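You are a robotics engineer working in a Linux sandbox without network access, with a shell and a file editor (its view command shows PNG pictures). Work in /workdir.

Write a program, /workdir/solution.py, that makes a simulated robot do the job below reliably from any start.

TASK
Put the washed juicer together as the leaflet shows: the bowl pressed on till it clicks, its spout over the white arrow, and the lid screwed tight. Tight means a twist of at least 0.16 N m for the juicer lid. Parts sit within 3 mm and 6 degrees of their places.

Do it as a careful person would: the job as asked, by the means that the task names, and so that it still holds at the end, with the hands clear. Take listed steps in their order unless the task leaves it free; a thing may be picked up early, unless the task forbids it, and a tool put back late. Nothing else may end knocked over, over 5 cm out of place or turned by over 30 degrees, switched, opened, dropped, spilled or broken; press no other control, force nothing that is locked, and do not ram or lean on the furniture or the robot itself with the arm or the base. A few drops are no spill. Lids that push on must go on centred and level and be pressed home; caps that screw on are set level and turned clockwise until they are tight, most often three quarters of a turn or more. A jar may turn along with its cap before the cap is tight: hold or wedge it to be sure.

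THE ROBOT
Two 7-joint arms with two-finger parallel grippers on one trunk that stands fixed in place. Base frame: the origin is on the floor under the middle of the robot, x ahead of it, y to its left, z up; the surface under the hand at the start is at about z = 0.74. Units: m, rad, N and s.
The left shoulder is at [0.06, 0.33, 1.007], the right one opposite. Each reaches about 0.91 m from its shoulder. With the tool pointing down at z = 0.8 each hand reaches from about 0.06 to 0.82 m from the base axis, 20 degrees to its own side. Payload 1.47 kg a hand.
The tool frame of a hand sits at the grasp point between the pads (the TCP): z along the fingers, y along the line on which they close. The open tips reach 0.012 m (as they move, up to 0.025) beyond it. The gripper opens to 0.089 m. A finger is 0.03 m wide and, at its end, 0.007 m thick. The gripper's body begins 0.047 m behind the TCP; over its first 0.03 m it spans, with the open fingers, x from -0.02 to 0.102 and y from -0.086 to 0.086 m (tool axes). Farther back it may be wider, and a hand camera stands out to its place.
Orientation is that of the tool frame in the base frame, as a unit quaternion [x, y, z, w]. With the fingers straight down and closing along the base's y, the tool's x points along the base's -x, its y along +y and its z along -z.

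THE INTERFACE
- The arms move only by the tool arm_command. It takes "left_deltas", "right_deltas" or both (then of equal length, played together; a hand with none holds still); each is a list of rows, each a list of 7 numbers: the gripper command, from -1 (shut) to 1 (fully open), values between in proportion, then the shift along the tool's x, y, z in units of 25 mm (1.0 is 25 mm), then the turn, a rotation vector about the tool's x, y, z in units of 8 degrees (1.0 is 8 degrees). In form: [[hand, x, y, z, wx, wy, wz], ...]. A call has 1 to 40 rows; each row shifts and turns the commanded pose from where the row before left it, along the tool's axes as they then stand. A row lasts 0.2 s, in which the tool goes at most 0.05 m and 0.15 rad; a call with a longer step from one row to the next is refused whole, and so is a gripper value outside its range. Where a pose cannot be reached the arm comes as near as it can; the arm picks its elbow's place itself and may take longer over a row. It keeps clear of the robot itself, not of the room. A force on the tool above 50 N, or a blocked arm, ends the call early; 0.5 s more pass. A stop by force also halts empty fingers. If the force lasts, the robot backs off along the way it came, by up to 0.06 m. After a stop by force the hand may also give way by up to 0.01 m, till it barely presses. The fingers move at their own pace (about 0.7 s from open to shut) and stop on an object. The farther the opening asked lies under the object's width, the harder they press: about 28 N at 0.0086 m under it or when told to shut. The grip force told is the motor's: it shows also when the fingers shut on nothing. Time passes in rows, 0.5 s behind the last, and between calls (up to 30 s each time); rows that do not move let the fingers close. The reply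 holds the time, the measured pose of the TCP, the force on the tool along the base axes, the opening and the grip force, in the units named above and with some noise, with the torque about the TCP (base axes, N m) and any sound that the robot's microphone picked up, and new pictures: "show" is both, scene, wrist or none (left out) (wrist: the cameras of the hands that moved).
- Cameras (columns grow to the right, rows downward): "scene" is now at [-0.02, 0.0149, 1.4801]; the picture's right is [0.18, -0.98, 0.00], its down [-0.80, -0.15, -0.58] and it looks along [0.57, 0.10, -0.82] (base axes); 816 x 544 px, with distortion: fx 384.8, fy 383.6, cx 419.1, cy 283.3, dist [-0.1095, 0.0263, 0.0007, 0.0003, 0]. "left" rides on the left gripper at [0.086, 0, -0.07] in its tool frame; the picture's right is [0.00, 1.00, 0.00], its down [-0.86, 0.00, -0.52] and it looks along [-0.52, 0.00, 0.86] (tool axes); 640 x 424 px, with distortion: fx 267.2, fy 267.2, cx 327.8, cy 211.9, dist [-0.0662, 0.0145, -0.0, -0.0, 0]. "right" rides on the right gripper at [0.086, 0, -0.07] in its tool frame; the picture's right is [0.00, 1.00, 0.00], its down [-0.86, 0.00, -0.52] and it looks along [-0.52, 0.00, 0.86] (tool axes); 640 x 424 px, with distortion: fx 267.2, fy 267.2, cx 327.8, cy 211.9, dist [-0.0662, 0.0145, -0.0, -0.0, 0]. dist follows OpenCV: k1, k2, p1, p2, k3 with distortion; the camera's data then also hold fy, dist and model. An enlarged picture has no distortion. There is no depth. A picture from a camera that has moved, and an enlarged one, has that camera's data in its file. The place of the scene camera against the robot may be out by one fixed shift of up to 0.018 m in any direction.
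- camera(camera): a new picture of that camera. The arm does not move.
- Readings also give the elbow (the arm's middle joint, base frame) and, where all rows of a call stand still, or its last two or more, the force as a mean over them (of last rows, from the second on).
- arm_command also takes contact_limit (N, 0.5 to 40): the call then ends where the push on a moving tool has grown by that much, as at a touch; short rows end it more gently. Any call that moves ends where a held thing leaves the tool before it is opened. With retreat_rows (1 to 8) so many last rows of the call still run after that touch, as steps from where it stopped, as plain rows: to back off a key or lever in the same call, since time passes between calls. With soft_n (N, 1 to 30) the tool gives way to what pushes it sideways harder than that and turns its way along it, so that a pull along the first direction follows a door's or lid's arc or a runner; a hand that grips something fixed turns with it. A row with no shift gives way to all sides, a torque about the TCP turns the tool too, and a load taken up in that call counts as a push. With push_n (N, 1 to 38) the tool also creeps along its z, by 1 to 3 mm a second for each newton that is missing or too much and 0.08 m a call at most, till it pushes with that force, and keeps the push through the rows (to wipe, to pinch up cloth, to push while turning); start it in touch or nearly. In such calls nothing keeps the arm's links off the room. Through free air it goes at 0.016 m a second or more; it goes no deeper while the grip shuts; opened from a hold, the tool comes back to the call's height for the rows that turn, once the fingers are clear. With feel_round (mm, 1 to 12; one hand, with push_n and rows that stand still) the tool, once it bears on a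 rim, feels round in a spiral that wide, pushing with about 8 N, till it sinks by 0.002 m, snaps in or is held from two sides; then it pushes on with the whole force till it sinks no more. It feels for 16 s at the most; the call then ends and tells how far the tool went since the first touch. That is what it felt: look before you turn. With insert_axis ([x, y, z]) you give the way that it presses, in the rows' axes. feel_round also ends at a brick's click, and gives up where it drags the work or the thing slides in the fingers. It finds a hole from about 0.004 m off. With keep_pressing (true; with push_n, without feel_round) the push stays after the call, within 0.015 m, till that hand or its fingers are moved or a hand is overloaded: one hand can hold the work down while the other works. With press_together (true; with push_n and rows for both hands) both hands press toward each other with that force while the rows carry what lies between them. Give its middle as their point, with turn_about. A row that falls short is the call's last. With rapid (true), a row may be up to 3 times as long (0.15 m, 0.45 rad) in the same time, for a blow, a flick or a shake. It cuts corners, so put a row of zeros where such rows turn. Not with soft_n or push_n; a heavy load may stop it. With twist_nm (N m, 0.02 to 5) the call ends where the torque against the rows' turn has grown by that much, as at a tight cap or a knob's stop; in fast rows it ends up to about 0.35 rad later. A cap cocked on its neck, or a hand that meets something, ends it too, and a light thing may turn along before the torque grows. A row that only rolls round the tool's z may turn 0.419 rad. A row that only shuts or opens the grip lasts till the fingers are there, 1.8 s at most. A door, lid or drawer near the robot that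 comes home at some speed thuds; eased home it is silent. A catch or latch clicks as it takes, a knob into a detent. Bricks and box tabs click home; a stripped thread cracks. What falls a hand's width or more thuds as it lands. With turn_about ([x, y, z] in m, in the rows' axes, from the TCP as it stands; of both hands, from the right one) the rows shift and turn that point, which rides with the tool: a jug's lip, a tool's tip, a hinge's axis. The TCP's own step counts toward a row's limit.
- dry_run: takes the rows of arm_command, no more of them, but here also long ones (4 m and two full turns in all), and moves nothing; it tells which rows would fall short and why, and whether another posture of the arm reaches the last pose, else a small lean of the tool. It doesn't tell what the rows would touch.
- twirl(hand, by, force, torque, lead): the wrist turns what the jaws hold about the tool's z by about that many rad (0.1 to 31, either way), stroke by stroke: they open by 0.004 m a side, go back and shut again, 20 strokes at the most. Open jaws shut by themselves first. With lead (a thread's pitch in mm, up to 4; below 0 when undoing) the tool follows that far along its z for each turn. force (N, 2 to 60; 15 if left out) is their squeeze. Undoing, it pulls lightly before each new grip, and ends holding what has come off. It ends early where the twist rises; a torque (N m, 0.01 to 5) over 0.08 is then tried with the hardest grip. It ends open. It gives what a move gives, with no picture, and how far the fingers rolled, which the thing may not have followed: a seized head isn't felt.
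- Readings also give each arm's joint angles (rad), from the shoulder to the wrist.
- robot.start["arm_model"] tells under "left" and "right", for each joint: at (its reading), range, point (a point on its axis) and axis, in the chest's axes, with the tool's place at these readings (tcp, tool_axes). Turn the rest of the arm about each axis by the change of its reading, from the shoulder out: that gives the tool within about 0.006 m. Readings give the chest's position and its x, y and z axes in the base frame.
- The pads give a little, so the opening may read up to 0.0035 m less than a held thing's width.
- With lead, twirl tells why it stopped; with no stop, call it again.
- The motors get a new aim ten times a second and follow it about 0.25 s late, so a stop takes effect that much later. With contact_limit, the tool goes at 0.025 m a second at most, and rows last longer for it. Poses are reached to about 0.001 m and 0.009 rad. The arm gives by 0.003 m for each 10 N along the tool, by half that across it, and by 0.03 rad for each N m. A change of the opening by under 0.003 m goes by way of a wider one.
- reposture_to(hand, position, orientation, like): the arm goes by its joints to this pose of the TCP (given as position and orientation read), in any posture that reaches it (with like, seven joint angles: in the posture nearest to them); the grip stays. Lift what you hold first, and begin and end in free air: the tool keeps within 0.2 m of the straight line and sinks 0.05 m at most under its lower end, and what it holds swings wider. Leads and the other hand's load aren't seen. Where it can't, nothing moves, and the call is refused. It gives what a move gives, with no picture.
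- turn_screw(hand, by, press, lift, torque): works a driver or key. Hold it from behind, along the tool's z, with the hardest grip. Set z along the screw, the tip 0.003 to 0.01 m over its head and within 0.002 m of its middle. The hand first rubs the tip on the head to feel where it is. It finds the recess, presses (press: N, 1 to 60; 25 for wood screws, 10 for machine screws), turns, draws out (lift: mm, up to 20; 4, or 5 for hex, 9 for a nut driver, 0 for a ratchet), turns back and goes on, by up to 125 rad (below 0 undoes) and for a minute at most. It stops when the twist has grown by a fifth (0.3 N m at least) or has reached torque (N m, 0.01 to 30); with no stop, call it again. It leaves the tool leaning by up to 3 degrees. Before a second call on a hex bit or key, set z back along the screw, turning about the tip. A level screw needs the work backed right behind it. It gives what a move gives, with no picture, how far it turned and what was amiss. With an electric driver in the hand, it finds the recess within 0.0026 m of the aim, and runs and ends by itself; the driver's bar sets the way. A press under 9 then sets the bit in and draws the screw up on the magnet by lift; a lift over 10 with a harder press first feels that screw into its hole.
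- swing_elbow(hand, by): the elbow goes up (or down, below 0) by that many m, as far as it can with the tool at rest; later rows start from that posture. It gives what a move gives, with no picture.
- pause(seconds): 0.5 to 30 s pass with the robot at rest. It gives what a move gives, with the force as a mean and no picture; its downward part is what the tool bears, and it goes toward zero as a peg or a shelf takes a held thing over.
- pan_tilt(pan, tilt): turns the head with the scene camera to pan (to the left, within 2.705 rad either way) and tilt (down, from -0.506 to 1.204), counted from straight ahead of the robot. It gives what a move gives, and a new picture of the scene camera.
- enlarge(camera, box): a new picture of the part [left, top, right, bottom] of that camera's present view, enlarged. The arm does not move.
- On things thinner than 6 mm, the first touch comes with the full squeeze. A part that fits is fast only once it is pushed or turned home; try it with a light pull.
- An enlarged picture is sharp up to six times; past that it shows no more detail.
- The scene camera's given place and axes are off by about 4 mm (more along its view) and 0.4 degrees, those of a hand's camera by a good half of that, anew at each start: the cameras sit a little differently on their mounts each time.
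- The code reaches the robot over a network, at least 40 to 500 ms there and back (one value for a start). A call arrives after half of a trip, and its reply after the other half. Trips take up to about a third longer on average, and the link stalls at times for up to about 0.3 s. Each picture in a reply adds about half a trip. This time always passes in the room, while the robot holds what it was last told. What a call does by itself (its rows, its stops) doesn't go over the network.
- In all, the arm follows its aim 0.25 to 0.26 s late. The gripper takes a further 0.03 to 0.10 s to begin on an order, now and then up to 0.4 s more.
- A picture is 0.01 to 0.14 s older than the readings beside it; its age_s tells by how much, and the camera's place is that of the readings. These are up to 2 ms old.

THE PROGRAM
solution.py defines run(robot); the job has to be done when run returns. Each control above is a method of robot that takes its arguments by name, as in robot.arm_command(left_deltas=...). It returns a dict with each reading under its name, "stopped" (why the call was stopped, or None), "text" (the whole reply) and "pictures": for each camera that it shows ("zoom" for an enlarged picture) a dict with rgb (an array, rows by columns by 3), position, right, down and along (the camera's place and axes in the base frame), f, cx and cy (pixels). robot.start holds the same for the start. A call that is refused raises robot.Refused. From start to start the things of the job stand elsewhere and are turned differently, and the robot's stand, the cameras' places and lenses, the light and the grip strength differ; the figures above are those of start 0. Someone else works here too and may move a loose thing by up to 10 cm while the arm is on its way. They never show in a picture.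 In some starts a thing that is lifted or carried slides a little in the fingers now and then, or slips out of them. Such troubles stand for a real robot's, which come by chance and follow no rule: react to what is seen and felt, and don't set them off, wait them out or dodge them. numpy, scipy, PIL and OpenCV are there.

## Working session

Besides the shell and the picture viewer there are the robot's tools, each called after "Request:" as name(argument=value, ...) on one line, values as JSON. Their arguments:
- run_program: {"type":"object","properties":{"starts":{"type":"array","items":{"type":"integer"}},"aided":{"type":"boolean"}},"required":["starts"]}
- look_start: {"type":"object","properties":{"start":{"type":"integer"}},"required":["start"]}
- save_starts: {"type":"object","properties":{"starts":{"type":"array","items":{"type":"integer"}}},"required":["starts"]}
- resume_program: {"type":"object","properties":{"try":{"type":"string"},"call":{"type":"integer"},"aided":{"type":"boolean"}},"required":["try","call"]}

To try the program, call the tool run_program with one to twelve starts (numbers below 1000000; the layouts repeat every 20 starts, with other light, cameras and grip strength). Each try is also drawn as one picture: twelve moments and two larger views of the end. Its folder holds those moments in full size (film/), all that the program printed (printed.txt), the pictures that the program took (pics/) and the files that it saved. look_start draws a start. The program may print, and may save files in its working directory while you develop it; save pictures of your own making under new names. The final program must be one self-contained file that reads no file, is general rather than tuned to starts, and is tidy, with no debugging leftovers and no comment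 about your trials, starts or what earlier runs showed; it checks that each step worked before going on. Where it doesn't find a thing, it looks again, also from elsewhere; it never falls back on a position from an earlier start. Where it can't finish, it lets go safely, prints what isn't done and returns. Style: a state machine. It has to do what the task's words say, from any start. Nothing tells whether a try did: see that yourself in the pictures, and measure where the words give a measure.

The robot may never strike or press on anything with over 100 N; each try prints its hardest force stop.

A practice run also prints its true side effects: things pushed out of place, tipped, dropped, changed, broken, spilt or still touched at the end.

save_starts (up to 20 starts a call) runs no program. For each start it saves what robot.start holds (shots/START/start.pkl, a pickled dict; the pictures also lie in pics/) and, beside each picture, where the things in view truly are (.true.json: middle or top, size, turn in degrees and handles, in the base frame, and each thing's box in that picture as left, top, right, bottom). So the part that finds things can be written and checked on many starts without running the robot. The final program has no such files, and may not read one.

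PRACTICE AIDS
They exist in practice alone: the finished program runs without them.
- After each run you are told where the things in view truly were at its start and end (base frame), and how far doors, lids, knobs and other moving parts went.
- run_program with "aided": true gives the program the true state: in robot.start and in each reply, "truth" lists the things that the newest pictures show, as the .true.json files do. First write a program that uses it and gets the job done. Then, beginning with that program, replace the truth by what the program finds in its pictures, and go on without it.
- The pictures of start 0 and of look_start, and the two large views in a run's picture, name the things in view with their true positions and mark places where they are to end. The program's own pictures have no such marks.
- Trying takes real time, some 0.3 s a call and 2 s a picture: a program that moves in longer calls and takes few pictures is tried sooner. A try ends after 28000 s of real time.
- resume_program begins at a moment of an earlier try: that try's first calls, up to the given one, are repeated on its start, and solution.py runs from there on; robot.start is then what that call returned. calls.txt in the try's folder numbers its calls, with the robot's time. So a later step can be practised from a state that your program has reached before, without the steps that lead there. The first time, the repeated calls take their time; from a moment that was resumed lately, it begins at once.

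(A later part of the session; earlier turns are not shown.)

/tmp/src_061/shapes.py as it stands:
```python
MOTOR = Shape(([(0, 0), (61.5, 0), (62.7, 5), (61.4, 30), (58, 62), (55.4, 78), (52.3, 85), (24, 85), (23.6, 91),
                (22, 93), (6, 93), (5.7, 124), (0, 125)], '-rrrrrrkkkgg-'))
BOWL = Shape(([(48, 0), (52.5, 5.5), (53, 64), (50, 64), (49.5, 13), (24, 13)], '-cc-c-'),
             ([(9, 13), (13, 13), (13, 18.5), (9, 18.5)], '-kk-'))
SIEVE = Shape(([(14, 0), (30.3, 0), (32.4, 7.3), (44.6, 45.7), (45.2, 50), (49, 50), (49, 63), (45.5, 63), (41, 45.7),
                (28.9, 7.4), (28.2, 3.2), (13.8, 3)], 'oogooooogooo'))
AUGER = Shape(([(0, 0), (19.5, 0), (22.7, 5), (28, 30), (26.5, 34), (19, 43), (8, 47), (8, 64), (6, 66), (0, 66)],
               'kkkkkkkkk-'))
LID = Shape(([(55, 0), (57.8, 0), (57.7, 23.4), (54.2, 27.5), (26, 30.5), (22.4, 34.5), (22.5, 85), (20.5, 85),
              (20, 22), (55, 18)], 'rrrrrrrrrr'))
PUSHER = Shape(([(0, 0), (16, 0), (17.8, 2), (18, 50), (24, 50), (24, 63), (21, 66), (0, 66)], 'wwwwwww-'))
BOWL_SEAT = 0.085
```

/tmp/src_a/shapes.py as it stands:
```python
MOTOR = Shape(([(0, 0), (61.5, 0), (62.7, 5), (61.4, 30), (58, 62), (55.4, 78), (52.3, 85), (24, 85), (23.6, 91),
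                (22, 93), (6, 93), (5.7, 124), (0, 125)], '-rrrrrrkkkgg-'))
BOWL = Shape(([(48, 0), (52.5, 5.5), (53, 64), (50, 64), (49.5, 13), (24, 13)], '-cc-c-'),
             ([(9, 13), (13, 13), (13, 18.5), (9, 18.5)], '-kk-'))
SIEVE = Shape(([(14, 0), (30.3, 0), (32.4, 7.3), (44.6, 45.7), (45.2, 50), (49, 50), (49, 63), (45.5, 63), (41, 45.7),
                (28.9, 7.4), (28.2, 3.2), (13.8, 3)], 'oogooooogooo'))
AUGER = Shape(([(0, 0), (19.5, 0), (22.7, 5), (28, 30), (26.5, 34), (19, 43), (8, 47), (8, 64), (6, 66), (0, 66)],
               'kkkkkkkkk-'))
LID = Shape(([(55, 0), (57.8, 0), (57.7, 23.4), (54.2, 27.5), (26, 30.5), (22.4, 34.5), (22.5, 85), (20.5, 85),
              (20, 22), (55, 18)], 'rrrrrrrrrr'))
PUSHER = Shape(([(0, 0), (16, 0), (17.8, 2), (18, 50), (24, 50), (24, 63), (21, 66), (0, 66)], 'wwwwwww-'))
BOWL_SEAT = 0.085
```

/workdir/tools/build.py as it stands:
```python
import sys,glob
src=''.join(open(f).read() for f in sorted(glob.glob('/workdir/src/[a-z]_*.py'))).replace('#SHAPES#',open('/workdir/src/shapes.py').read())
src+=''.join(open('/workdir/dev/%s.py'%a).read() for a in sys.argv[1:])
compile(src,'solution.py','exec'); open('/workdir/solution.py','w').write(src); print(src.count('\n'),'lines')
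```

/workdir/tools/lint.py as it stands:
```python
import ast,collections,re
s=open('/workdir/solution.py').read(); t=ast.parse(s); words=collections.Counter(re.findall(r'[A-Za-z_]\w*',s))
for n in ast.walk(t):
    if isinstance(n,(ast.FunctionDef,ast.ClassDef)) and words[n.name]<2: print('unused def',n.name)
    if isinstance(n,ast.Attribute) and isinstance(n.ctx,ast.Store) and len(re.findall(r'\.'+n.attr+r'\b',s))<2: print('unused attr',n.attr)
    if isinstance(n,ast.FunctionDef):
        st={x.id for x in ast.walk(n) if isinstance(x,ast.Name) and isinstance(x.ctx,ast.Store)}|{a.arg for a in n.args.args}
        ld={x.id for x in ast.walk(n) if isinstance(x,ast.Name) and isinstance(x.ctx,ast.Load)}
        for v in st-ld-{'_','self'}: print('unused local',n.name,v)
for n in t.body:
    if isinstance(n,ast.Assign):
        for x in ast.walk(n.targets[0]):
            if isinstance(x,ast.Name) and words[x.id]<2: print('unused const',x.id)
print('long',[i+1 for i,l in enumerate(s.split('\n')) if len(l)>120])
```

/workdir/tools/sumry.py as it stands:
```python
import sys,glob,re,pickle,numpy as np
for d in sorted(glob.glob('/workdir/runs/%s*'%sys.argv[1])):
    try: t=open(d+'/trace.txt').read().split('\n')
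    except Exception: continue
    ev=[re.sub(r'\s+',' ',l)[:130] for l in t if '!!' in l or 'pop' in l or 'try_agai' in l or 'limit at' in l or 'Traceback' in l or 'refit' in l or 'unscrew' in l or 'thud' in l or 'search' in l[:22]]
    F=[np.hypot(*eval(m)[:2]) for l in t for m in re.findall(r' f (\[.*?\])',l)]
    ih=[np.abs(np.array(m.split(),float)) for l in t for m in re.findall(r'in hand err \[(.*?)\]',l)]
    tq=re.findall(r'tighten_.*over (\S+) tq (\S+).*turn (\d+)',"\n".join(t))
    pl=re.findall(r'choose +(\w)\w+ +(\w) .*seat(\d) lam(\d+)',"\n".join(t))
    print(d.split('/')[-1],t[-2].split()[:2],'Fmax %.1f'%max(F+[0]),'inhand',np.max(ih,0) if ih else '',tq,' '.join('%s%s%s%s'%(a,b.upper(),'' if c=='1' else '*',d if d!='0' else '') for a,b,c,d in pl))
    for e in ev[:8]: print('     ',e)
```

Request:
run_program(starts=[196,200,203,195,198,201], aided=true)

```text
start 196: the program ran to its end; ended at 643 s after 340 calls; force stops 0; side effects: none; picture: runs/065_start196/film.png
truly, at the start (base frame, m): juicer sieve middle [0.683, -0.185, 0.771], turned -147.0 degrees; juicer auger middle [0.726, -0.061, 0.773], turned 122.0 degrees; juicer pusher middle [0.418, -0.096, 0.773], turned 23.0 degrees; juicer bowl middle [0.648, 0.183, 0.772], turned -151.0 degrees; juicer lid middle [0.425, 0.114, 0.782], turned -95.0 degrees; juicer motor middle [0.57, -0.025, 0.802], turned -90.0 degrees; blue bottle hood middle [0.465, 0.365, 0.762], turned 90.0 degrees; pink bottle hood middle [0.555, 0.365, 0.762], turned 90.0 degrees
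truly, at the end (base frame, m): juicer sieve middle [0.569, -0.026, 0.87], turned -134.0 degrees; juicer pusher middle [0.571, -0.024, 0.947], turned 119.0 degrees; juicer bowl middle [0.549, -0.036, 0.857], turned -90.0 degrees; juicer lid middle [0.57, -0.025, 0.922], turned -90.0 degrees; yellow bottle collar middle [0.455, 0.455, 0.751], turned 90.0 degrees; mineral cartridge middle [0.605, -0.675, 0.785], turned 90.0 degrees; baby bottle caddy middle [0.595, 0.675, 0.76], turned -90.0 degrees; blue bottle collar middle [0.545, 0.455, 0.751], turned 90.0 degrees; filter seal middle [0.53, -0.815, 0.76], turned 90.0 degrees; blue bottle hood middle [0.465, 0.365, 0.762], turned 90.0 degrees; sediment cartridge middle [0.655, -0.605, 0.785], turned 90.0 degrees; pink bottle hood middle [0.555, 0.365, 0.762], turned 90.0 degrees; filter seal middle [0.53, -0.89, 0.76], turned 90.0 degrees; pink bottle collar middle [0.635, 0.455, 0.751], turned 90.0 degrees; blue baby bottle middle [0.465, 0.975, 0.8], turned -130.0 degrees; seal board middle [0.53, -0.89, 0.749], turned -90.0 degrees
carry: the part slipped out of the fingers
carry: the part slipped out of the fingers
The juicer is put together.

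start 200: the program ran to its end; ended at 668 s after 278 calls; force stops 0; side effects: none; picture: runs/065_start200/film.png
truly, at the start (base frame, m): juicer sieve middle [0.64, -0.172, 0.771], turned 91.0 degrees; juicer auger middle [0.716, -0.052, 0.773], turned -37.0 degrees; juicer pusher middle [0.43, -0.172, 0.773], turned 73.0 degrees; juicer bowl middle [0.569, 0.222, 0.772], turned 49.0 degrees; juicer lid middle [0.406, 0.022, 0.782], turned 59.0 degrees; juicer motor middle [0.57, -0.025, 0.802], turned -90.0 degrees; blue bottle hood middle [0.465, 0.365, 0.762], turned 90.0 degrees; pink bottle hood middle [0.555, 0.365, 0.762], turned 90.0 degrees; yellow bottle hood middle [0.645, 0.365, 0.762], turned 90.0 degrees; yellow bottle collar middle [0.455, 0.455, 0.751], turned 90.0 degrees
truly, at the end (base frame, m): juicer sieve middle [0.57, -0.025, 0.87], turned 107.0 degrees; juicer pusher middle [0.57, -0.024, 0.947], turned 85.0 degrees; juicer bowl middle [0.549, -0.036, 0.857], turned -90.0 degrees; juicer lid middle [0.57, -0.025, 0.922], turned 110.0 degrees; yellow bottle collar middle [0.455, 0.455, 0.751], turned 90.0 degrees; mineral cartridge middle [0.605, -0.675, 0.785], turned 90.0 degrees; baby bottle caddy middle [0.595, 0.675, 0.76], turned -90.0 degrees; filter seal middle [0.53, -0.815, 0.76], turned 90.0 degrees; blue bottle collar middle [0.545, 0.455, 0.751], turned 90.0 degrees; sediment cartridge middle [0.655, -0.605, 0.785], turned 90.0 degrees; blue bottle hood middle [0.465, 0.365, 0.762], turned 90.0 degrees; pink bottle hood middle [0.555, 0.365, 0.762], turned 90.0 degrees; filter seal middle [0.53, -0.89, 0.76], turned 90.0 degrees; pink bottle collar middle [0.635, 0.455, 0.751], turned 90.0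 degrees; seal board middle [0.53, -0.89, 0.749], turned -90.0 degrees
carry: the part slipped out of the fingers
The juicer is put together.

start 203: the program ran to its end; ended at 602 s after 281 calls; force stops 0; side effects: none; picture: runs/065_start203/film.png
truly, at the start (base frame, m): juicer sieve middle [0.411, 0.052, 0.771], turned -40.0 degrees; juicer auger middle [0.593, -0.04, 0.773], turned -14.0 degrees; juicer pusher middle [0.482, -0.071, 0.773], turned -97.0 degrees; juicer bowl middle [0.63, 0.342, 0.772], turned -74.0 degrees; juicer lid middle [0.457, 0.343, 0.782], turned 168.0 degrees; juicer motor middle [0.57, 0.075, 0.802], turned -90.0 degrees; blue bottle hood middle [0.465, 0.465, 0.762], turned 90.0 degrees; pink bottle hood middle [0.555, 0.465, 0.762], turned 90.0 degrees; yellow bottle collar middle [0.455, 0.555, 0.751], turned 90.0 degrees
truly, at the end (base frame, m): juicer sieve middle [0.57, 0.075, 0.87], turned 42.0 degrees; juicer auger middle [0.57, 0.075, 0.877], turned 92.0 degrees; juicer pusher middle [0.57, 0.075, 0.947], turned 113.0 degrees; juicer bowl middle [0.549, 0.064, 0.857], turned -90.0 degrees; juicer lid middle [0.57, 0.075, 0.922], turned 145.0 degrees; yellow bottle collar middle [0.455, 0.555, 0.751], turned 90.0 degrees; blue bottle hood middle [0.465, 0.465, 0.762], turned 90.0 degrees; filter seal middle [0.53, -0.715, 0.76], turned 90.0 degrees; blue bottle collar middle [0.545, 0.555, 0.751], turned 90.0 degrees; mineral cartridge middle [0.605, -0.575, 0.785], turned 90.0 degrees; filter seal middle [0.53, -0.79, 0.76], turned 90.0 degrees; pink bottle hood middle [0.555, 0.465, 0.762], turned 90.0 degrees; seal board middle [0.53, -0.79, 0.749], turned -90.0 degrees; sediment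 cartridge middle [0.655, -0.505, 0.785], turned 90.0 degrees; baby bottle caddy middle [0.595, 0.775, 0.76], turned -90.0 degrees; pink bottle collar middle [0.635, 0.555, 0.751], turned 90.0 degrees
align: the sieve has shifted in the fingers
put_back: the part slipped out of the fingers
The juicer is put together.

start 195: the program ran to its end; ended at 516 s after 282 calls; force stops 0; side effects: none; picture: runs/065_start195/film.png
truly, at the start (base frame, m): juicer sieve middle [0.628, -0.065, 0.771], turned 17.0 degrees; juicer auger middle [0.745, 0.012, 0.773], turned -56.0 degrees; juicer pusher middle [0.493, -0.013, 0.773], turned 2.0 degrees; juicer bowl middle [0.64, 0.336, 0.772], turned 174.0 degrees; juicer lid middle [0.473, 0.218, 0.782], turned -86.0 degrees; juicer motor middle [0.62, 0.075, 0.802], turned -90.0 degrees
truly, at the end (base frame, m): juicer sieve middle [0.62, 0.075, 0.87], turned -44.0 degrees; juicer auger middle [0.62, 0.075, 0.877], turned 87.0 degrees; juicer pusher middle [0.62, 0.075, 0.947], turned 103.0 degrees; juicer bowl middle [0.598, 0.064, 0.857], turned -91.0 degrees; juicer lid middle [0.62, 0.075, 0.922], turned -102.0 degrees; yellow bottle collar middle [0.505, 0.555, 0.751], turned 90.0 degrees; blue bottle hood middle [0.515, 0.465, 0.762], turned 90.0 degrees; filter seal middle [0.58, -0.715, 0.76], turned 90.0 degrees; blue bottle collar middle [0.595, 0.555, 0.751], turned 90.0 degrees; mineral cartridge middle [0.655, -0.575, 0.785], turned 90.0 degrees; filter seal middle [0.58, -0.79, 0.76], turned 90.0 degrees; pink bottle hood middle [0.605, 0.465, 0.762], turned 90.0 degrees; seal board middle [0.58, -0.79, 0.749], turned -90.0 degrees; filter seal middle [0.58, -0.865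, 0.76], turned 90.0 degrees; baby bottle caddy middle [0.645, 0.775, 0.76], turned -90.0 degrees
carry: the part slipped out of the fingers
carry: the part slipped out of the fingers
The juicer is put together.

start 198: the program ran to its end; ended at 535 s after 277 calls; force stops 0; side effects: none; picture: runs/065_start198/film.png
truly, at the start (base frame, m): juicer sieve middle [0.696, -0.199, 0.771], turned -97.0 degrees; juicer auger middle [0.539, -0.206, 0.773], turned -146.0 degrees; juicer pusher middle [0.443, -0.148, 0.773], turned -138.0 degrees; juicer bowl middle [0.539, 0.215, 0.772], turned -47.0 degrees; juicer lid middle [0.407, -0.009, 0.782], turned -37.0 degrees; juicer motor middle [0.57, -0.025, 0.802], turned -90.0 degrees; blue bottle hood middle [0.465, 0.365, 0.762], turned 90.0 degrees; pink bottle hood middle [0.555, 0.365, 0.762], turned 90.0 degrees; yellow bottle hood middle [0.645, 0.365, 0.762], turned 90.0 degrees; yellow bottle collar middle [0.455, 0.455, 0.751], turned 90.0 degrees; blue bottle collar middle [0.545, 0.455, 0.751], turned 90.0 degrees
truly, at the end (base frame, m): juicer sieve middle [0.569, -0.025, 0.87], turned -84.0 degrees; juicer pusher middle [0.57, -0.025, 0.947], turned -125.0 degrees; juicer bowl middle [0.548, -0.035, 0.857], turned -91.0 degrees; juicer lid middle [0.57, -0.025, 0.922], turned 107.0 degrees; yellow bottle collar middle [0.455, 0.455, 0.751], turned 90.0 degrees; mineral cartridge middle [0.605, -0.675, 0.785], turned 90.0 degrees; baby bottle caddy middle [0.595, 0.675, 0.76], turned -90.0 degrees; blue bottle collar middle [0.545, 0.455, 0.751], turned 90.0 degrees; filter seal middle [0.53, -0.815, 0.76], turned 90.0 degrees; blue bottle hood middle [0.465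, 0.365, 0.762], turned 90.0 degrees; sediment cartridge middle [0.655, -0.605, 0.785], turned 90.0 degrees; pink bottle hood middle [0.555, 0.365, 0.762], turned 90.0 degrees; filter seal middle [0.53, -0.89, 0.76], turned 90.0 degrees; pink bottle collar middle [0.635, 0.455, 0.751], turned 90.0 degrees; blue baby bottle middle [0.465, 0.975, 0.8], turned -130.0 degrees; seal board middle [0.53, -0.89, 0.749], turned -90.0 degrees
carry: the part slipped out of the fingers
carry: the arm fell short
carry: the part slipped out of the fingers
The juicer is put together.

start 201: the program ran to its end; ended at 468 s after 264 calls; force stops 0; side effects: none; picture: runs/065_start201/film.png
truly, at the start (base frame, m): juicer sieve middle [0.784, -0.091, 0.771], turned 125.0 degrees; juicer auger middle [0.531, -0.04, 0.773], turned 116.0 degrees; juicer pusher middle [0.496, 0.078, 0.773], turned -125.0 degrees; juicer bowl middle [0.732, 0.301, 0.772], turned -86.0 degrees; juicer lid middle [0.551, 0.251, 0.782], turned 72.0 degrees; blue bottle hood middle [0.565, 0.465, 0.762], turned 90.0 degrees; juicer motor middle [0.67, 0.075, 0.802], turned -90.0 degrees
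truly, at the end (base frame, m): juicer sieve middle [0.67, 0.076, 0.87], turned 142.0 degrees; juicer pusher middle [0.671, 0.074, 0.947], turned 68.0 degrees; juicer bowl middle [0.649, 0.064, 0.857], turned -90.0 degrees; juicer lid middle [0.67, 0.075, 0.922], turned 63.0 degrees; yellow bottle collar middle [0.555, 0.555, 0.751], turned 90.0 degrees; blue bottle hood middle [0.565, 0.465, 0.762], turned 90.0 degrees; filter seal middle [0.63, -0.715, 0.76], turned 90.0 degrees; blue bottle collar middle [0.645, 0.555, 0.751], turned 90.0 degrees; filter seal middle [0.63, -0.79, 0.76], turned 90.0 degrees; mineral cartridge middle [0.705, -0.575, 0.785], turned 90.0 degrees; pink bottle hood middle [0.655, 0.465, 0.762], turned 90.0 degrees; seal board middle [0.63, -0.79, 0.749], turned -90.0 degrees
The juicer is put together.
```

```bash
cd /workdir; python3 tools/sumry.py 065; grep -n -B8 -A10 "fell short" runs/065_start198/trace.txt | grep -v "      f " | cut -c1-220
```

```text
065_start195 ['282', '515.6'] Fmax 1.2 inhand [1.7 0.6 1.5] [('0.8', '0.30', '342')] bL sR aR*30 aL*150 aL*90 aR*60 aR10 lL lL pR*45 pR30
      185 330.8 !! carry Trouble('the part slipped out of the fingers')
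      252 452.2 !! carry Trouble('the part slipped out of the fingers')
065_start196 ['340', '642.6'] Fmax 2.4 inhand [1.8 1.1 2.3] [('-1.0', '0.31', '346')] bL sR aR*45 aL*90 aL*90 aL30 lL pL*45 pL30 pL*60 pL10 pL*120 pL30
      249 472.3 .. arm_command ['heard: thud'] stopped in row 13 (left hand): the held thing left the tool; the commanded pose is now th
      249 472.3 !! carry Trouble('the part slipped out of the fingers')
      289 548.0 .. arm_command ['heard: thud'] stopped in row 17 (left hand): the held thing left the tool; the commanded pose is now th
      289 548.0 !! carry Trouble('the part slipped out of the fingers')
065_start198 ['277', '534.7'] Fmax 2.1 inhand [2.7 0.9 1.1] [('-1.0', '0.29', '346')] bL sR aL*45 aR*75 aL*90 aL30 aL30 lL pL*45 pL30
       88 155.3 !! carry Trouble('the part slipped out of the fingers')
      150 275.3 !! carry Trouble('the arm fell short')
      153 280.1 !! carry Trouble('the part slipped out of the fingers')
065_start200 ['278', '667.7'] Fmax 2.1 inhand [0.9 1.5 0.6] [('0.1', '0.29', '346')] bL sR aR*30 aR*75 aR*60 aR10 aR20 lL pR*45 pR30
      153 366.2 !! carry Trouble('the part slipped out of the fingers')
065_start201 ['264', '467.5'] Fmax 1.8 inhand [2.1 1.2 2.2] [('-0.3', '0.29', '341')] bL sR15 aL*45 aL*135 aL*75 aL*60 aL10 lL pL*45 pL30
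065_start203 ['281', '602.2'] Fmax 1.1 inhand [1.1 2.  2.6] [('-2.2', '0.30', '341')] bL sR sL15 aL*45 aL*75 aR*60 aR10 lL pR*45 pR30
       66 144.2 !! align Trouble('the sieve has shifted in the fingers')
       68 146.6 !! put_back Trouble('the part slipped out of the fingers')
59-130  236.5 set_down auger  l at [544 229 769] t78 err [0.1 0.2 1. ] t77 w 57.3 over -82.3 (0.1s)
60-132  239.0 let_go   auger  l (0.0s)
61-136  248.4 survey   auger  l at [548 232 768] t76 err [1.9 0.3 0.2] t75 leaflet 0.794 edge 0.320 front 0.408 (3.6s)
62-137  248.4 choose   auger  l at [548 232 768] t76 plan c1.6 seat1 lam30 lean 46/30 roll -0.2/-1.3 goal [ 0.57 -0.02  0.84] t0 (0.2s)
63-139  256.2 approach auger  l at [546 232 767] t76 err [ 0.5 -0.5 -0.8] t75 (0.1s)
64-144  263.6 close_in auger  l at [546 232 768] t76 err [ 0.2 -0.3 -0.3] t75 (0.2s)
65-147  266.4 take_hol auger  l at [546 232 776] t76 err [-0.8 -0.1 -0.6] t75 w 16.0 over -76.2 (0.1s)
66-149  274.5     .. arm_command ['left hand out of reach, approached as far as the arm can: row 37 (row 37: joint 1 at its end (1 is at the shoulder); short by 0.007 m and 0.105 rad)'] 
67:150  275.3   !! carry Trouble('the arm fell short')
68-150  275.3 carry    auger  l at [583  37 950] t14 w 16.0 over 73.4 (0.0s)
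69-150  275.3 recover  auger  l at [583  37 950] t14 w 16.0 over 73.4 (0.0s)
70-152  276.7     .. arm_command ['left hand out of reach, approached as far as the arm can: row 3 (row 3: joint 1 at its end (1 is at the shoulder); short by 0.004 m and 0.0 rad)'] 
71-152  276.7 put_back auger  l at [583  39 956] t14 w 16.0 over 79.7 (0.1s)
72-153  280.1   !! carry Trouble('the part slipped out of the fingers')
73-153  280.1 carry    auger  l at [546 232 768] t76 (0.0s)
74-155  284.5 recover  auger  l (0.0s)
75-159  294.8 survey   auger  l at [509 275 768] t75 err [ 1.   0.4 -0.1] t75 leaflet 0.794 edge 0.320 front 0.408 (3.4s)
76-160  294.8 choose   auger  l at [509 275 768] t75 plan c2.3 seat1 lam30 lean 45/30 roll -2.3/-1.3 goal [ 0.57 -0.02  0.84] t0 (0.2s)
77-162  304.6 approach auger  l at [508 275 768] t76 err [ 0.1 -0.5 -0.3] t75 (0.1s)
```

```bash
cd /workdir; python3 tools/build.py && python3 tools/lint.py; cmp solution.py dev/cand_066.py && echo same; grep -n -i -E "truth|pickle|open\(|Spy|HOOK|trial|debug|TODO:" solution.py; grep -n "print(" solution.py; md5sum solution.py
```

```text
1706 lines
long []
same
1169:                print(f'{state.__name__}: {trouble}')
1691:        print('Not done: ' + '; '.join(faults) + '.' if faults else 'The juicer is put together.')
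b8a3ad45620139d9ce2c9a4a7d64b263  solution.py
```

Request:
run_program(starts=[205,206,207,208,209,210,211,212,213,214,215,216])

```text
start 205: the program ran to its end; ended at 338 s after 175 calls; force stops 0; side effects: none; picture: runs/066_start205/film.png
truly, at the start (base frame, m): juicer sieve middle [0.657, -0.291, 0.771], turned -168.0 degrees; juicer auger middle [0.776, -0.072, 0.773], turned -39.0 degrees; juicer pusher middle [0.48, -0.142, 0.773], turned -170.0 degrees; juicer bowl middle [0.688, 0.098, 0.772], turned 174.0 degrees; juicer lid middle [0.511, 0.055, 0.782], turned 82.0 degrees; juicer motor middle [0.62, -0.125, 0.802], turned -90.0 degrees; blue bottle hood middle [0.515, 0.265, 0.762], turned 90.0 degrees; pink bottle hood middle [0.605, 0.265, 0.762], turned 90.0 degrees; yellow bottle collar middle [0.505, 0.355, 0.751], turned 90.0 degrees
truly, at the end (base frame, m): juicer sieve middle [0.62, -0.125, 0.87], turned -152.0 degrees; juicer auger middle [0.62, -0.124, 0.877], turned 32.0 degrees; juicer pusher middle [0.62, -0.124, 0.947], turned 146.0 degrees; juicer bowl middle [0.599, -0.136, 0.857], turned -90.0 degrees; juicer lid middle [0.62, -0.125, 0.922], turned 59.0 degrees; blue baby bottle middle [0.515, 0.875, 0.8], turned -130.0 degrees; baby bottle caddy middle [0.645, 0.575, 0.76], turned -90.0 degrees; pink baby bottle middle [0.6, 0.875, 0.8], turned 90.0 degrees; mineral cartridge middle [0.655, -0.775, 0.785], turned 90.0 degrees; yellow bottle collar middle [0.505, 0.355, 0.751], turned 90.0 degrees; sediment cartridge middle [0.705, -0.705, 0.785], turned 90.0 degrees
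The juicer is put together.

start 206: the program ran to its end; ended at 323 s after 174 calls; force stops 0; side effects: none; picture: runs/066_start206/film.png
truly, at the start (base frame, m): juicer sieve middle [0.693, -0.131, 0.771], turned -23.0 degrees; juicer auger middle [0.479, -0.031, 0.773], turned 4.0 degrees; juicer pusher middle [0.438, 0.072, 0.773], turned -86.0 degrees; juicer bowl middle [0.709, 0.289, 0.772], turned -70.0 degrees; juicer lid middle [0.469, 0.28, 0.782], turned 139.0 degrees; juicer motor middle [0.62, 0.025, 0.802], turned -90.0 degrees; blue bottle hood middle [0.515, 0.415, 0.762], turned 90.0 degrees; pink bottle hood middle [0.605, 0.415, 0.762], turned 90.0 degrees
truly, at the end (base frame, m): juicer sieve middle [0.62, 0.024, 0.87], turned -38.0 degrees; juicer pusher middle [0.621, 0.026, 0.947], turned -71.0 degrees; juicer bowl middle [0.599, 0.014, 0.857], turned -90.0 degrees; juicer lid middle [0.62, 0.025, 0.922], turned 114.0 degrees; yellow bottle collar middle [0.505, 0.505, 0.751], turned 90.0 degrees; blue bottle hood middle [0.515, 0.415, 0.762], turned 90.0 degrees; filter seal middle [0.58, -0.765, 0.76], turned 90.0 degrees; mineral cartridge middle [0.655, -0.625, 0.785], turned 90.0 degrees; blue bottle collar middle [0.595, 0.505, 0.751], turned 90.0 degrees; filter seal middle [0.58, -0.84, 0.76], turned 90.0 degrees; baby bottle caddy middle [0.645, 0.725, 0.76], turned -90.0 degrees; pink bottle hood middle [0.605, 0.415, 0.762], turned 90.0 degrees; seal board middle [0.58, -0.84, 0.749], turned -90.0 degrees; sediment cartridge middle [0.705, -0.555, 0.785], turned 90.0 degrees
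The juicer is put together.

start 207: the program ran to its end; ended at 392 s after 182 calls; force stops 0; side effects: none; picture: runs/066_start207/film.png
truly, at the start (base frame, m): juicer sieve middle [0.625, -0.177, 0.771], turned 44.0 degrees; juicer auger middle [0.406, 0.008, 0.773], turned 43.0 degrees; juicer pusher middle [0.495, -0.214, 0.773], turned 85.0 degrees; juicer bowl middle [0.658, 0.227, 0.772], turned 81.0 degrees; juicer lid middle [0.449, 0.2, 0.782], turned -61.0 degrees; juicer motor middle [0.57, -0.025, 0.802], turned -90.0 degrees; blue bottle hood middle [0.465, 0.365, 0.762], turned 90.0 degrees; pink bottle hood middle [0.555, 0.365, 0.762], turned 90.0 degrees; yellow bottle hood middle [0.645, 0.365, 0.762], turned 90.0 degrees; yellow bottle collar middle [0.455, 0.455, 0.751], turned 90.0 degrees; blue bottle collar middle [0.545, 0.455, 0.751], turned 90.0 degrees
truly, at the end (base frame, m): juicer sieve middle [0.571, -0.025, 0.87], turned 61.0 degrees; juicer pusher middle [0.57, -0.025, 0.947], turned 97.0 degrees; juicer bowl middle [0.549, -0.036, 0.857], turned -89.0 degrees; juicer lid middle [0.57, -0.025, 0.922], turned -70.0 degrees; yellow bottle collar middle [0.455, 0.455, 0.751], turned 90.0 degrees; mineral cartridge middle [0.605, -0.675, 0.785], turned 90.0 degrees; baby bottle caddy middle [0.595, 0.675, 0.76], turned -90.0 degrees; filter seal middle [0.53, -0.815, 0.76], turned 90.0 degrees; blue bottle collar middle [0.545, 0.455, 0.751], turned 90.0 degrees; sediment cartridge middle [0.655, -0.605, 0.785], turned 90.0 degrees; blue bottle hood middle [0.465, 0.365, 0.762], turned 90.0 degrees; pink bottle hood middle [0.555, 0.365, 0.762], turned 90.0 degrees; filter seal middle [0.53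, -0.89, 0.76], turned 90.0 degrees; pink bottle collar middle [0.635, 0.455, 0.751], turned 90.0 degrees; blue baby bottle middle [0.465, 0.975, 0.8], turned -130.0 degrees; seal board middle [0.53, -0.89, 0.749], turned -90.0 degrees
The juicer is put together.

start 208: the program ran to its end; ended at 378 s after 219 calls; force stops 0; side effects: none; picture: runs/066_start208/film.png
truly, at the start (base frame, m): juicer sieve middle [0.724, -0.13, 0.771], turned -138.0 degrees; juicer auger middle [0.486, 0.028, 0.773], turned -110.0 degrees; juicer pusher middle [0.513, -0.194, 0.773], turned 114.0 degrees; juicer bowl middle [0.698, 0.261, 0.772], turned -30.0 degrees; juicer lid middle [0.525, 0.229, 0.782], turned 93.0 degrees; blue bottle hood middle [0.515, 0.415, 0.762], turned 90.0 degrees; pink bottle hood middle [0.605, 0.415, 0.762], turned 90.0 degrees; juicer motor middle [0.62, 0.025, 0.802], turned -90.0 degrees; yellow bottle collar middle [0.505, 0.505, 0.751], turned 90.0 degrees
truly, at the end (base frame, m): juicer sieve middle [0.62, 0.026, 0.87], turned -121.0 degrees; juicer pusher middle [0.619, 0.026, 0.947], turned 129.0 degrees; juicer bowl middle [0.598, 0.015, 0.857], turned -91.0 degrees; juicer lid middle [0.62, 0.025, 0.922], turned 84.0 degrees; yellow bottle collar middle [0.505, 0.505, 0.751], turned 90.0 degrees; blue bottle hood middle [0.515, 0.415, 0.762], turned 90.0 degrees; filter seal middle [0.58, -0.765, 0.76], turned 90.0 degrees; mineral cartridge middle [0.655, -0.625, 0.785], turned 90.0 degrees; blue bottle collar middle [0.595, 0.505, 0.751], turned 90.0 degrees; filter seal middle [0.58, -0.84, 0.76], turned 90.0 degrees; pink bottle hood middle [0.605, 0.415, 0.762], turned 90.0 degrees;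 baby bottle caddy middle [0.645, 0.725, 0.76], turned -90.0 degrees; seal board middle [0.58, -0.84, 0.749], turned -90.0 degrees; sediment cartridge middle [0.705, -0.555, 0.785], turned 90.0 degrees
carry: the part slipped out of the fingers
carry: the part slipped out of the fingers
The juicer is put together.

start 209: the program ran to its end; ended at 315 s after 180 calls; force stops 0; side effects: none; picture: runs/066_start209/film.png
truly, at the start (base frame, m): juicer sieve middle [0.706, -0.227, 0.771], turned -85.0 degrees; juicer auger middle [0.471, -0.232, 0.773], turned 14.0 degrees; juicer pusher middle [0.6, -0.243, 0.773], turned 114.0 degrees; juicer bowl middle [0.673, 0.127, 0.772], turned 75.0 degrees; juicer lid middle [0.444, 0.061, 0.782], turned -139.0 degrees
truly, at the end (base frame, m): juicer sieve middle [0.62, -0.076, 0.87], turned -72.0 degrees; juicer auger middle [0.62, -0.074, 0.877], turned 32.0 degrees; juicer pusher middle [0.619, -0.074, 0.947], turned 113.0 degrees; juicer bowl middle [0.599, -0.086, 0.857], turned -89.0 degrees; juicer lid middle [0.62, -0.075, 0.922], turned 170.0 degrees; yellow bottle collar middle [0.505, 0.405, 0.751], turned 90.0 degrees; mineral cartridge middle [0.655, -0.725, 0.785], turned 90.0 degrees; baby bottle caddy middle [0.645, 0.625, 0.76], turned -90.0 degrees; blue baby bottle middle [0.515, 0.925, 0.8], turned -130.0 degrees; sediment cartridge middle [0.705, -0.655, 0.785], turned 90.0 degrees; blue bottle collar middle [0.595, 0.405, 0.751], turned 90.0 degrees; filter seal middle [0.58, -0.865, 0.76], turned 90.0 degrees; blue bottle hood middle [0.515, 0.315, 0.762], turned 90.0 degrees
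The juicer is put together.

start 210: the program ran to its end; ended at 302 s after 173 calls; force stops 0; side effects: none; picture: runs/066_start210/film.png
truly, at the start (base frame, m): juicer sieve middle [0.674, -0.123, 0.771], turned 60.0 degrees; juicer auger middle [0.532, -0.122, 0.773], turned -97.0 degrees; juicer pusher middle [0.547, -0.196, 0.773], turned 83.0 degrees; juicer bowl middle [0.655, 0.212, 0.772], turned 11.0 degrees; juicer lid middle [0.453, 0.048, 0.782], turned 108.0 degrees
truly, at the end (base frame, m): juicer sieve middle [0.621, 0.025, 0.87], turned 43.0 degrees; juicer pusher middle [0.621, 0.025, 0.947], turned 99.0 degrees; juicer bowl middle [0.599, 0.014, 0.857], turned -90.0 degrees; juicer lid middle [0.62, 0.025, 0.922], turned 144.0 degrees; yellow bottle collar middle [0.505, 0.505, 0.751], turned 90.0 degrees; blue bottle hood middle [0.515, 0.415, 0.762], turned 90.0 degrees; filter seal middle [0.58, -0.765, 0.76], turned 90.0 degrees; mineral cartridge middle [0.655, -0.625, 0.785], turned 90.0 degrees; blue bottle collar middle [0.595, 0.505, 0.751], turned 90.0 degrees; filter seal middle [0.58, -0.84, 0.76], turned 90.0 degrees; baby bottle caddy middle [0.645, 0.725, 0.76], turned -90.0 degrees; pink bottle hood middle [0.605, 0.415, 0.762], turned 90.0 degrees; seal board middle [0.58, -0.84, 0.749], turned -90.0 degrees; sediment cartridge middle [0.705, -0.555, 0.785], turned 90.0 degrees
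The juicer is put together.

start 211: the program ran to its end; ended at 382 s after 204 calls; force stops 0; side effects: none; picture: runs/066_start211/film.png
truly, at the start (base frame, m): juicer sieve middle [0.768, -0.221, 0.771], turned -52.0 degrees; juicer auger middle [0.635, -0.236, 0.773], turned -121.0 degrees; juicer pusher middle [0.537, -0.085, 0.773], turned 112.0 degrees; juicer bowl middle [0.706, 0.184, 0.772], turned 178.0 degrees; juicer lid middle [0.516, 0.08, 0.782], turned -93.0 degrees
truly, at the end (base frame, m): juicer sieve middle [0.669, -0.075, 0.87], turned -50.0 degrees; juicer auger middle [0.67, -0.074, 0.877], turned -148.0 degrees; juicer pusher middle [0.67, -0.074, 0.947], turned 98.0 degrees; juicer bowl middle [0.649, -0.086, 0.857], turned -89.0 degrees; juicer lid middle [0.67, -0.075, 0.922], turned -99.0 degrees; yellow bottle collar middle [0.555, 0.405, 0.751], turned 90.0 degrees; blue baby bottle middle [0.565, 0.925, 0.8], turned -130.0 degrees
close_in: the bowl is not where it was
carry: the part slipped out of the fingers
The juicer is put together.

start 212: the program ran to its end; ended at 418 s after 198 calls; force stops 0; side effects: none; picture: runs/066_start212/film.png
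truly, at the start (base frame, m): juicer sieve middle [0.685, -0.149, 0.771], turned -51.0 degrees; juicer auger middle [0.512, -0.168, 0.773], turned 129.0 degrees; juicer pusher middle [0.498, -0.052, 0.773], turned 42.0 degrees; juicer bowl middle [0.723, 0.172, 0.772], turned -93.0 degrees; juicer lid middle [0.51, 0.182, 0.782], turned 165.0 degrees; juicer motor middle [0.62, 0.025, 0.802], turned -90.0 degrees
truly, at the end (base frame, m): juicer sieve middle [0.62, 0.024, 0.87], turned -66.0 degrees; juicer pusher middle [0.621, 0.024, 0.947], turned 32.0 degrees; juicer bowl middle [0.599, 0.014, 0.857], turned -90.0 degrees; juicer lid middle [0.62, 0.025, 0.922], turned 142.0 degrees; yellow bottle collar middle [0.505, 0.505, 0.751], turned 90.0 degrees; blue bottle hood middle [0.515, 0.415, 0.762], turned 90.0 degrees; filter seal middle [0.58, -0.765, 0.76], turned 90.0 degrees; mineral cartridge middle [0.655, -0.625, 0.785], turned 90.0 degrees; blue bottle collar middle [0.595, 0.505, 0.751], turned 90.0 degrees; filter seal middle [0.58, -0.84, 0.76], turned 90.0 degrees; baby bottle caddy middle [0.645, 0.725, 0.76], turned -90.0 degrees; pink bottle hood middle [0.605, 0.415, 0.762], turned 90.0 degrees; seal board middle [0.58, -0.84, 0.749], turned -90.0 degrees; sediment cartridge middle [0.705, -0.555, 0.785], turned 90.0 degrees
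carry: the part slipped out of the fingers
The juicer is put together.

start 213: the program ran to its end; ended at 315 s after 176 calls; force stops 0; side effects: none; picture: runs/066_start213/film.png
truly, at the start (base frame, m): juicer sieve middle [0.726, -0.136, 0.771], turned -161.0 degrees; juicer auger middle [0.74, 0.086, 0.773], turned 157.0 degrees; juicer pusher middle [0.561, -0.143, 0.773], turned -19.0 degrees; juicer bowl middle [0.544, 0.252, 0.772], turned 111.0 degrees; juicer lid middle [0.436, -0.068, 0.782], turned -35.0 degrees
truly, at the end (base frame, m): juicer sieve middle [0.62, 0.026, 0.87], turned -145.0 degrees; juicer pusher middle [0.619, 0.026, 0.947], turned -4.0 degrees; juicer bowl middle [0.599, 0.014, 0.857], turned -90.0 degrees; juicer lid middle [0.62, 0.025, 0.922], turned -12.0 degrees; yellow bottle collar middle [0.505, 0.505, 0.751], turned 90.0 degrees; blue bottle hood middle [0.515, 0.415, 0.762], turned 90.0 degrees; filter seal middle [0.58, -0.765, 0.76], turned 90.0 degrees; mineral cartridge middle [0.655, -0.625, 0.785], turned 90.0 degrees; blue bottle collar middle [0.595, 0.505, 0.751], turned 90.0 degrees; filter seal middle [0.58, -0.84, 0.76], turned 90.0 degrees; pink bottle hood middle [0.605, 0.415, 0.762], turned 90.0 degrees; baby bottle caddy middle [0.645, 0.725, 0.76], turned -90.0 degrees; seal board middle [0.58, -0.84, 0.749], turned -90.0 degrees; sediment cartridge middle [0.705, -0.555, 0.785], turned 90.0 degrees
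The juicer is put together.

start 214: the program ran to its end; ended at 340 s after 186 calls; force stops 0; side effects: none; picture: runs/066_start214/film.png
truly, at the start (base frame, m): juicer sieve middle [0.7, -0.126, 0.771], turned 95.0 degrees; juicer auger middle [0.448, -0.184, 0.773], turned -107.0 degrees; juicer pusher middle [0.703, -0.225, 0.773], turned -114.0 degrees; juicer bowl middle [0.661, 0.148, 0.772], turned 7.0 degrees; juicer lid middle [0.486, 0.128, 0.782], turned -37.0 degrees; juicer motor middle [0.57, -0.075, 0.802], turned -90.0 degrees; blue bottle hood middle [0.465, 0.315, 0.762], turned 90.0 degrees; pink bottle hood middle [0.555, 0.315, 0.762], turned 90.0 degrees
truly, at the end (base frame, m): juicer sieve middle [0.569, -0.074, 0.87], turned 63.0 degrees; juicer pusher middle [0.569, -0.074, 0.947], turned -99.0 degrees; juicer bowl middle [0.549, -0.086, 0.857], turned -89.0 degrees; juicer lid middle [0.57, -0.075, 0.922], turned -48.0 degrees; mineral cartridge middle [0.605, -0.725, 0.785], turned 90.0 degrees; baby bottle caddy middle [0.595, 0.625, 0.76], turned -90.0 degrees; yellow bottle collar middle [0.455, 0.405, 0.751], turned 90.0 degrees; sediment cartridge middle [0.655, -0.655, 0.785], turned 90.0 degrees; blue baby bottle middle [0.465, 0.925, 0.8], turned -130.0 degrees; blue bottle collar middle [0.545, 0.405, 0.751], turned 90.0 degrees; filter seal middle [0.53, -0.865, 0.76], turned 90.0 degrees; blue bottle hood middle [0.465, 0.315, 0.762], turned 90.0 degrees; pink baby bottle middle [0.55, 0.925, 0.8], turned 90.0 degrees
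close_in: the sieve is not where it was
The juicer is put together.

start 215: the program ran to its end; ended at 320 s after 175 calls; force stops 0; side effects: none; picture: runs/066_start215/film.png
truly, at the start (base frame, m): juicer sieve middle [0.628, -0.066, 0.771], turned 17.0 degrees; juicer auger middle [0.745, 0.012, 0.773], turned -56.0 degrees; juicer pusher middle [0.493, -0.013, 0.773], turned 2.0 degrees; juicer bowl middle [0.641, 0.336, 0.772], turned 174.0 degrees; juicer lid middle [0.473, 0.218, 0.782], turned -86.0 degrees; juicer motor middle [0.62, 0.075, 0.802], turned -90.0 degrees; blue bottle hood middle [0.515, 0.465, 0.762], turned 90.0 degrees; pink bottle hood middle [0.605, 0.465, 0.762], turned 90.0 degrees
truly, at the end (base frame, m): juicer sieve middle [0.62, 0.076, 0.87], turned -43.0 degrees; juicer pusher middle [0.619, 0.076, 0.947], turned 32.0 degrees; juicer bowl middle [0.599, 0.064, 0.857], turned -90.0 degrees; juicer lid middle [0.62, 0.075, 0.922], turned -98.0 degrees; yellow bottle collar middle [0.505, 0.555, 0.751], turned 90.0 degrees; blue bottle hood middle [0.515, 0.465, 0.762], turned 90.0 degrees; filter seal middle [0.58, -0.715, 0.76], turned 90.0 degrees; blue bottle collar middle [0.595, 0.555, 0.751], turned 90.0 degrees; mineral cartridge middle [0.655, -0.575, 0.785], turned 90.0 degrees; filter seal middle [0.58, -0.79, 0.76], turned 90.0 degrees; pink bottle hood middle [0.605, 0.465, 0.762], turned 90.0 degrees; seal board middle [0.58, -0.79, 0.749], turned -90.0 degrees; filter seal middle [0.58, -0.865, 0.76], turned 90.0 degrees; baby bottle caddy middle [0.645, 0.775, 0.76], turned -90.0 degrees
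The juicer is put together.

start 216: the program ran to its end; ended at 329 s after 175 calls; force stops 0; side effects: none; picture: runs/066_start216/film.png
truly, at the start (base frame, m): juicer sieve middle [0.683, -0.185, 0.771], turned -147.0 degrees; juicer auger middle [0.726, -0.061, 0.773], turned 122.0 degrees; juicer pusher middle [0.418, -0.096, 0.773], turned 23.0 degrees; juicer bowl middle [0.648, 0.183, 0.772], turned -151.0 degrees; juicer lid middle [0.425, 0.114, 0.782], turned -95.0 degrees; juicer motor middle [0.57, -0.025, 0.802], turned -90.0 degrees; blue bottle hood middle [0.465, 0.365, 0.762], turned 90.0 degrees; pink bottle hood middle [0.555, 0.365, 0.762], turned 90.0 degrees
truly, at the end (base frame, m): juicer sieve middle [0.57, -0.025, 0.87], turned -134.0 degrees; juicer pusher middle [0.571, -0.025, 0.947], turned -32.0 degrees; juicer bowl middle [0.548, -0.035, 0.857], turned -92.0 degrees; juicer lid middle [0.57, -0.025, 0.922], turned -89.0 degrees; yellow bottle collar middle [0.455, 0.455, 0.751], turned 90.0 degrees; mineral cartridge middle [0.605, -0.675, 0.785], turned 90.0 degrees; baby bottle caddy middle [0.595, 0.675, 0.76], turned -90.0 degrees; blue bottle collar middle [0.545, 0.455, 0.751], turned 90.0 degrees; filter seal middle [0.53, -0.815, 0.76], turned 90.0 degrees; blue bottle hood middle [0.465, 0.365, 0.762], turned 90.0 degrees; sediment cartridge middle [0.655, -0.605, 0.785], turned 90.0 degrees; pink bottle hood middle [0.555, 0.365, 0.762], turned 90.0 degrees; filter seal middle [0.53, -0.89, 0.76], turned 90.0 degrees; pink bottle collar middle [0.635, 0.455, 0.751], turned 90.0 degrees; blue baby bottle middle [0.465, 0.975, 0.8], turned -130.0 degrees; seal board middle [0.53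, -0.89, 0.749], turned -90.0 degrees
The juicer is put together.
```

```bash
cd /workdir; cp solution.py dev/good_066.py; ls runs/066_start208 runs/066_start208/film; ls runs/066_start208/pics | head -100 | tr '\n' ' '; echo; tail -45 runs/066_start208/calls.txt | cut -c1-260
```

```text
runs/066_start208:
calls.txt
film
film.png
pics
printed.txt
solution.py

runs/066_start208/film:
00_0s.png
01_24s.png
02_53s.png
03_68s.png
04_87s.png
05_112s.png
06_146s.png
07_174s.png
08_219s.png
09_250s.png
10_320s.png
11_378s.png
000_left.json 000_left.png 000_right.json 000_right.png 000_scene.json 000_scene.png 004_scene.json 004_scene.png 005_zoom.json 005_zoom.png 006_zoom.json 006_zoom.png 009_left.json 009_left.png 011_left.json 011_left.png 014_left.json 014_left.png 020_right.json 020_right.png 022_right.json 022_right.png 025_right.json 025_right.png 029_scene.json 029_scene.png 030_zoom.json 030_zoom.png 034_left.json 034_left.png 036_left.json 036_left.png 040_left.json 040_left.png 042_left.json 042_left.png 053_scene.json 053_scene.png 054_zoom.json 054_zoom.png 058_left.json 058_left.png 060_left.json 060_left.png 064_left.json 064_left.png 066_left.json 066_left.png 071_left.json 071_left.png 073_left.json 073_left.png 077_left.json 077_left.png 082_left.json 082_left.png 086_scene.json 086_scene.png 087_zoom.json 087_zoom.png 090_right.json 090_right.png 093_right.json 093_right.png 096_right.json 096_right.png 098_right.json 098_right.png 103_right.json 103_right.png 105_right.json 105_right.png 111_right.json 111_right.png 115_scene.json 115_scene.png 116_zoom.json 116_zoom.png 119_right.json 119_right.png 122_right.json 122_right.png 123_right.json 123_right.png 128_right.json 128_right.png 131_right.json 131_right.png 134_right.json 134_right.png 136_right.json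 136_right.png 145_scene.json 145_scene.png 146_zoom.json 146_zoom.png 149_left.json 149_left.png 151_left.json 151_left.png 
175 303.1 s arm_command
176 306.1 s arm_command
177 307.7 s arm_command
178 312.9 s arm_command
179 313.8 s arm_command
180 315.1 s arm_command
181 316.3 s arm_command
182 317.7 s arm_command
183 320.4 s arm_command
184 322.0 s arm_command
185 323.5 s arm_command
186 325.1 s arm_command
187 326.7 s arm_command
188 328.3 s arm_command
189 329.9 s arm_command
190 331.0 s arm_command
191 332.8 s arm_command
192 332.9 s camera
193 339.1 s arm_command
194 340.9 s reposture_to
195 342.0 s pan_tilt
196 342.1 s enlarge
197 342.4 s dry_run
198 346.4 s arm_command
199 346.4 s camera
200 350.1 s arm_command
201 350.1 s camera
202 351.0 s arm_command
203 353.4 s arm_command
204 353.4 s camera
205 355.2 s arm_command
206 355.3 s camera
207 356.6 s arm_command
208 356.6 s dry_run
209 361.8 s arm_command
210 361.9 s camera
211 363.8 s arm_command
212 363.8 s camera
213 364.7 s arm_command
214 368.8 s arm_command
215 369.8 s arm_command
216 371.3 s arm_command
217 371.4 s camera
218 377.1 s arm_command
219 377.9 s reposture_to
```

View /workdir/runs/066_start208/film.png

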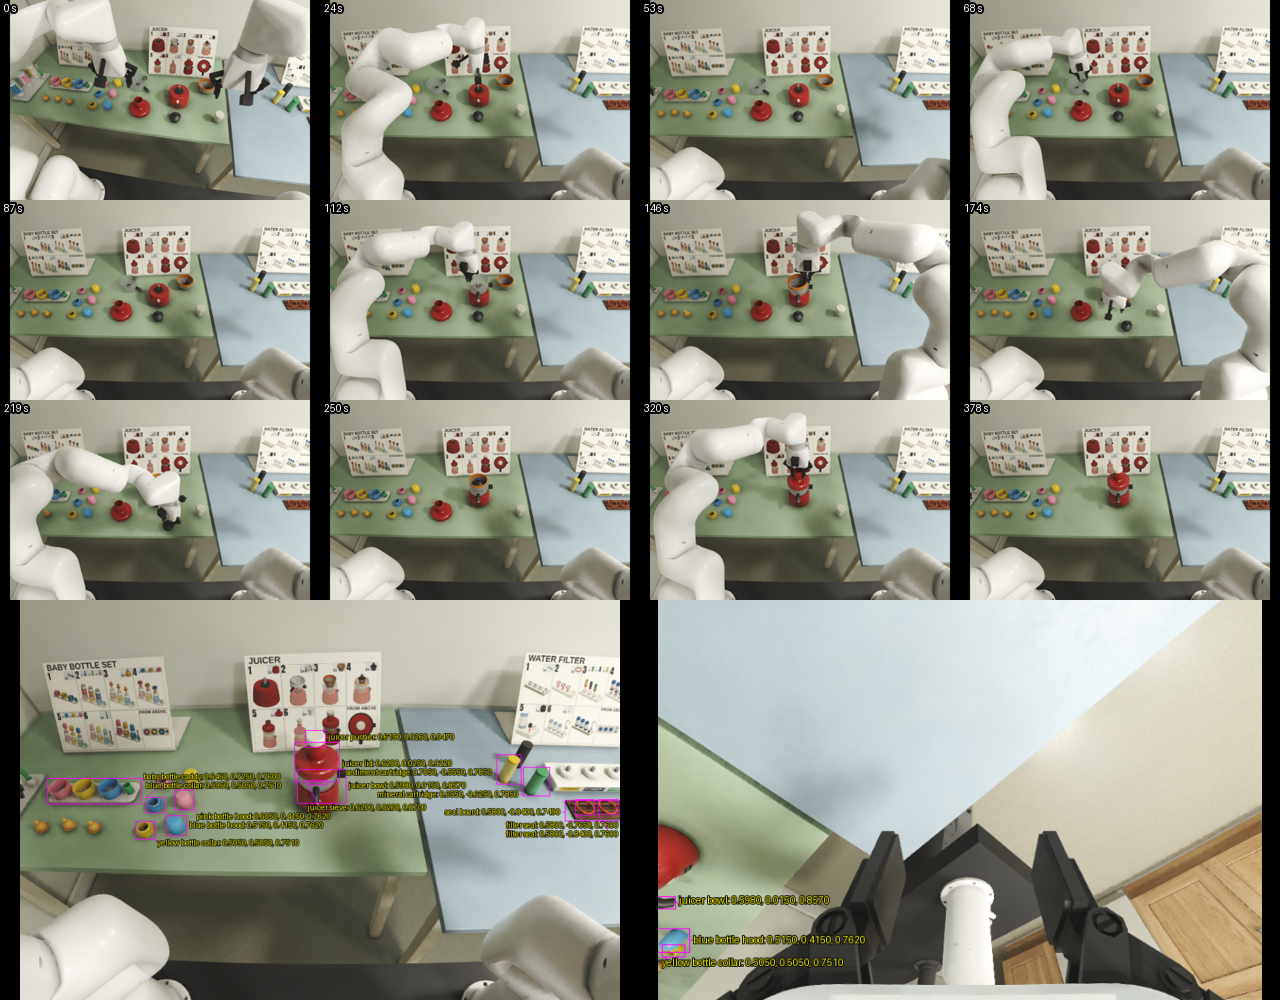

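```bash
cd /workdir; cat > dev/probe_final.py <<'EOF'
import numpy as np
def run(robot):
    s=robot.start
    side='left' if s['left_grip_width']<s['right_grip_width'] else 'right'
    print(side,'width',s[side+'_grip_width'],'torque',s[side+'_wrist_torque'],'force',s[side+'_force'],'at',s[side+'_position'])
    k=side+'_deltas'
    robot.arm_command(**{k:[[0.4,0,0,0,0,0,0]]})
    robot.arm_command(**{k:[[0.4,0,0,-0.5,0,0,0]]*4})
    r=robot.arm_command(**{k:[[0.4,-0.86,0,0,0,0,0]]*4},show='wrist')
    for t in r.get('truth') or []:
        if 'juicer' in t['name']: print(t['name'],t['centre'],'tilt',t.get('tilt'))
EOF
python3 - <<'EOF'
import glob
for d in sorted(glob.glob('/workdir/runs/066_*')):
    c=[l.split() for l in open(d+'/calls.txt') if l[0].isdigit()]
    best=(0,0); run=0
    for l in c:
        if l[3]=='arm_command': run+=1
        else:
            if l[3]=='camera' and run>best[0]: best=(run,int(l[0]))
            run=0
    print(d.split('/')[-1],best,best[1]-3,len(c))
EOF
cp dev/probe_final.py solution.py
```

```text
066_start205 (28, 148) 145 175
066_start206 (26, 147) 144 174
066_start207 (27, 148) 145 182
066_start208 (26, 192) 189 219
066_start209 (25, 153) 150 180
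066_start210 (26, 146) 143 173
066_start211 (26, 177) 174 204
066_start212 (31, 152) 149 198
066_start213 (26, 149) 146 176
066_start214 (27, 159) 156 186
066_start215 (28, 148) 145 175
066_start216 (27, 148) 145 175
```

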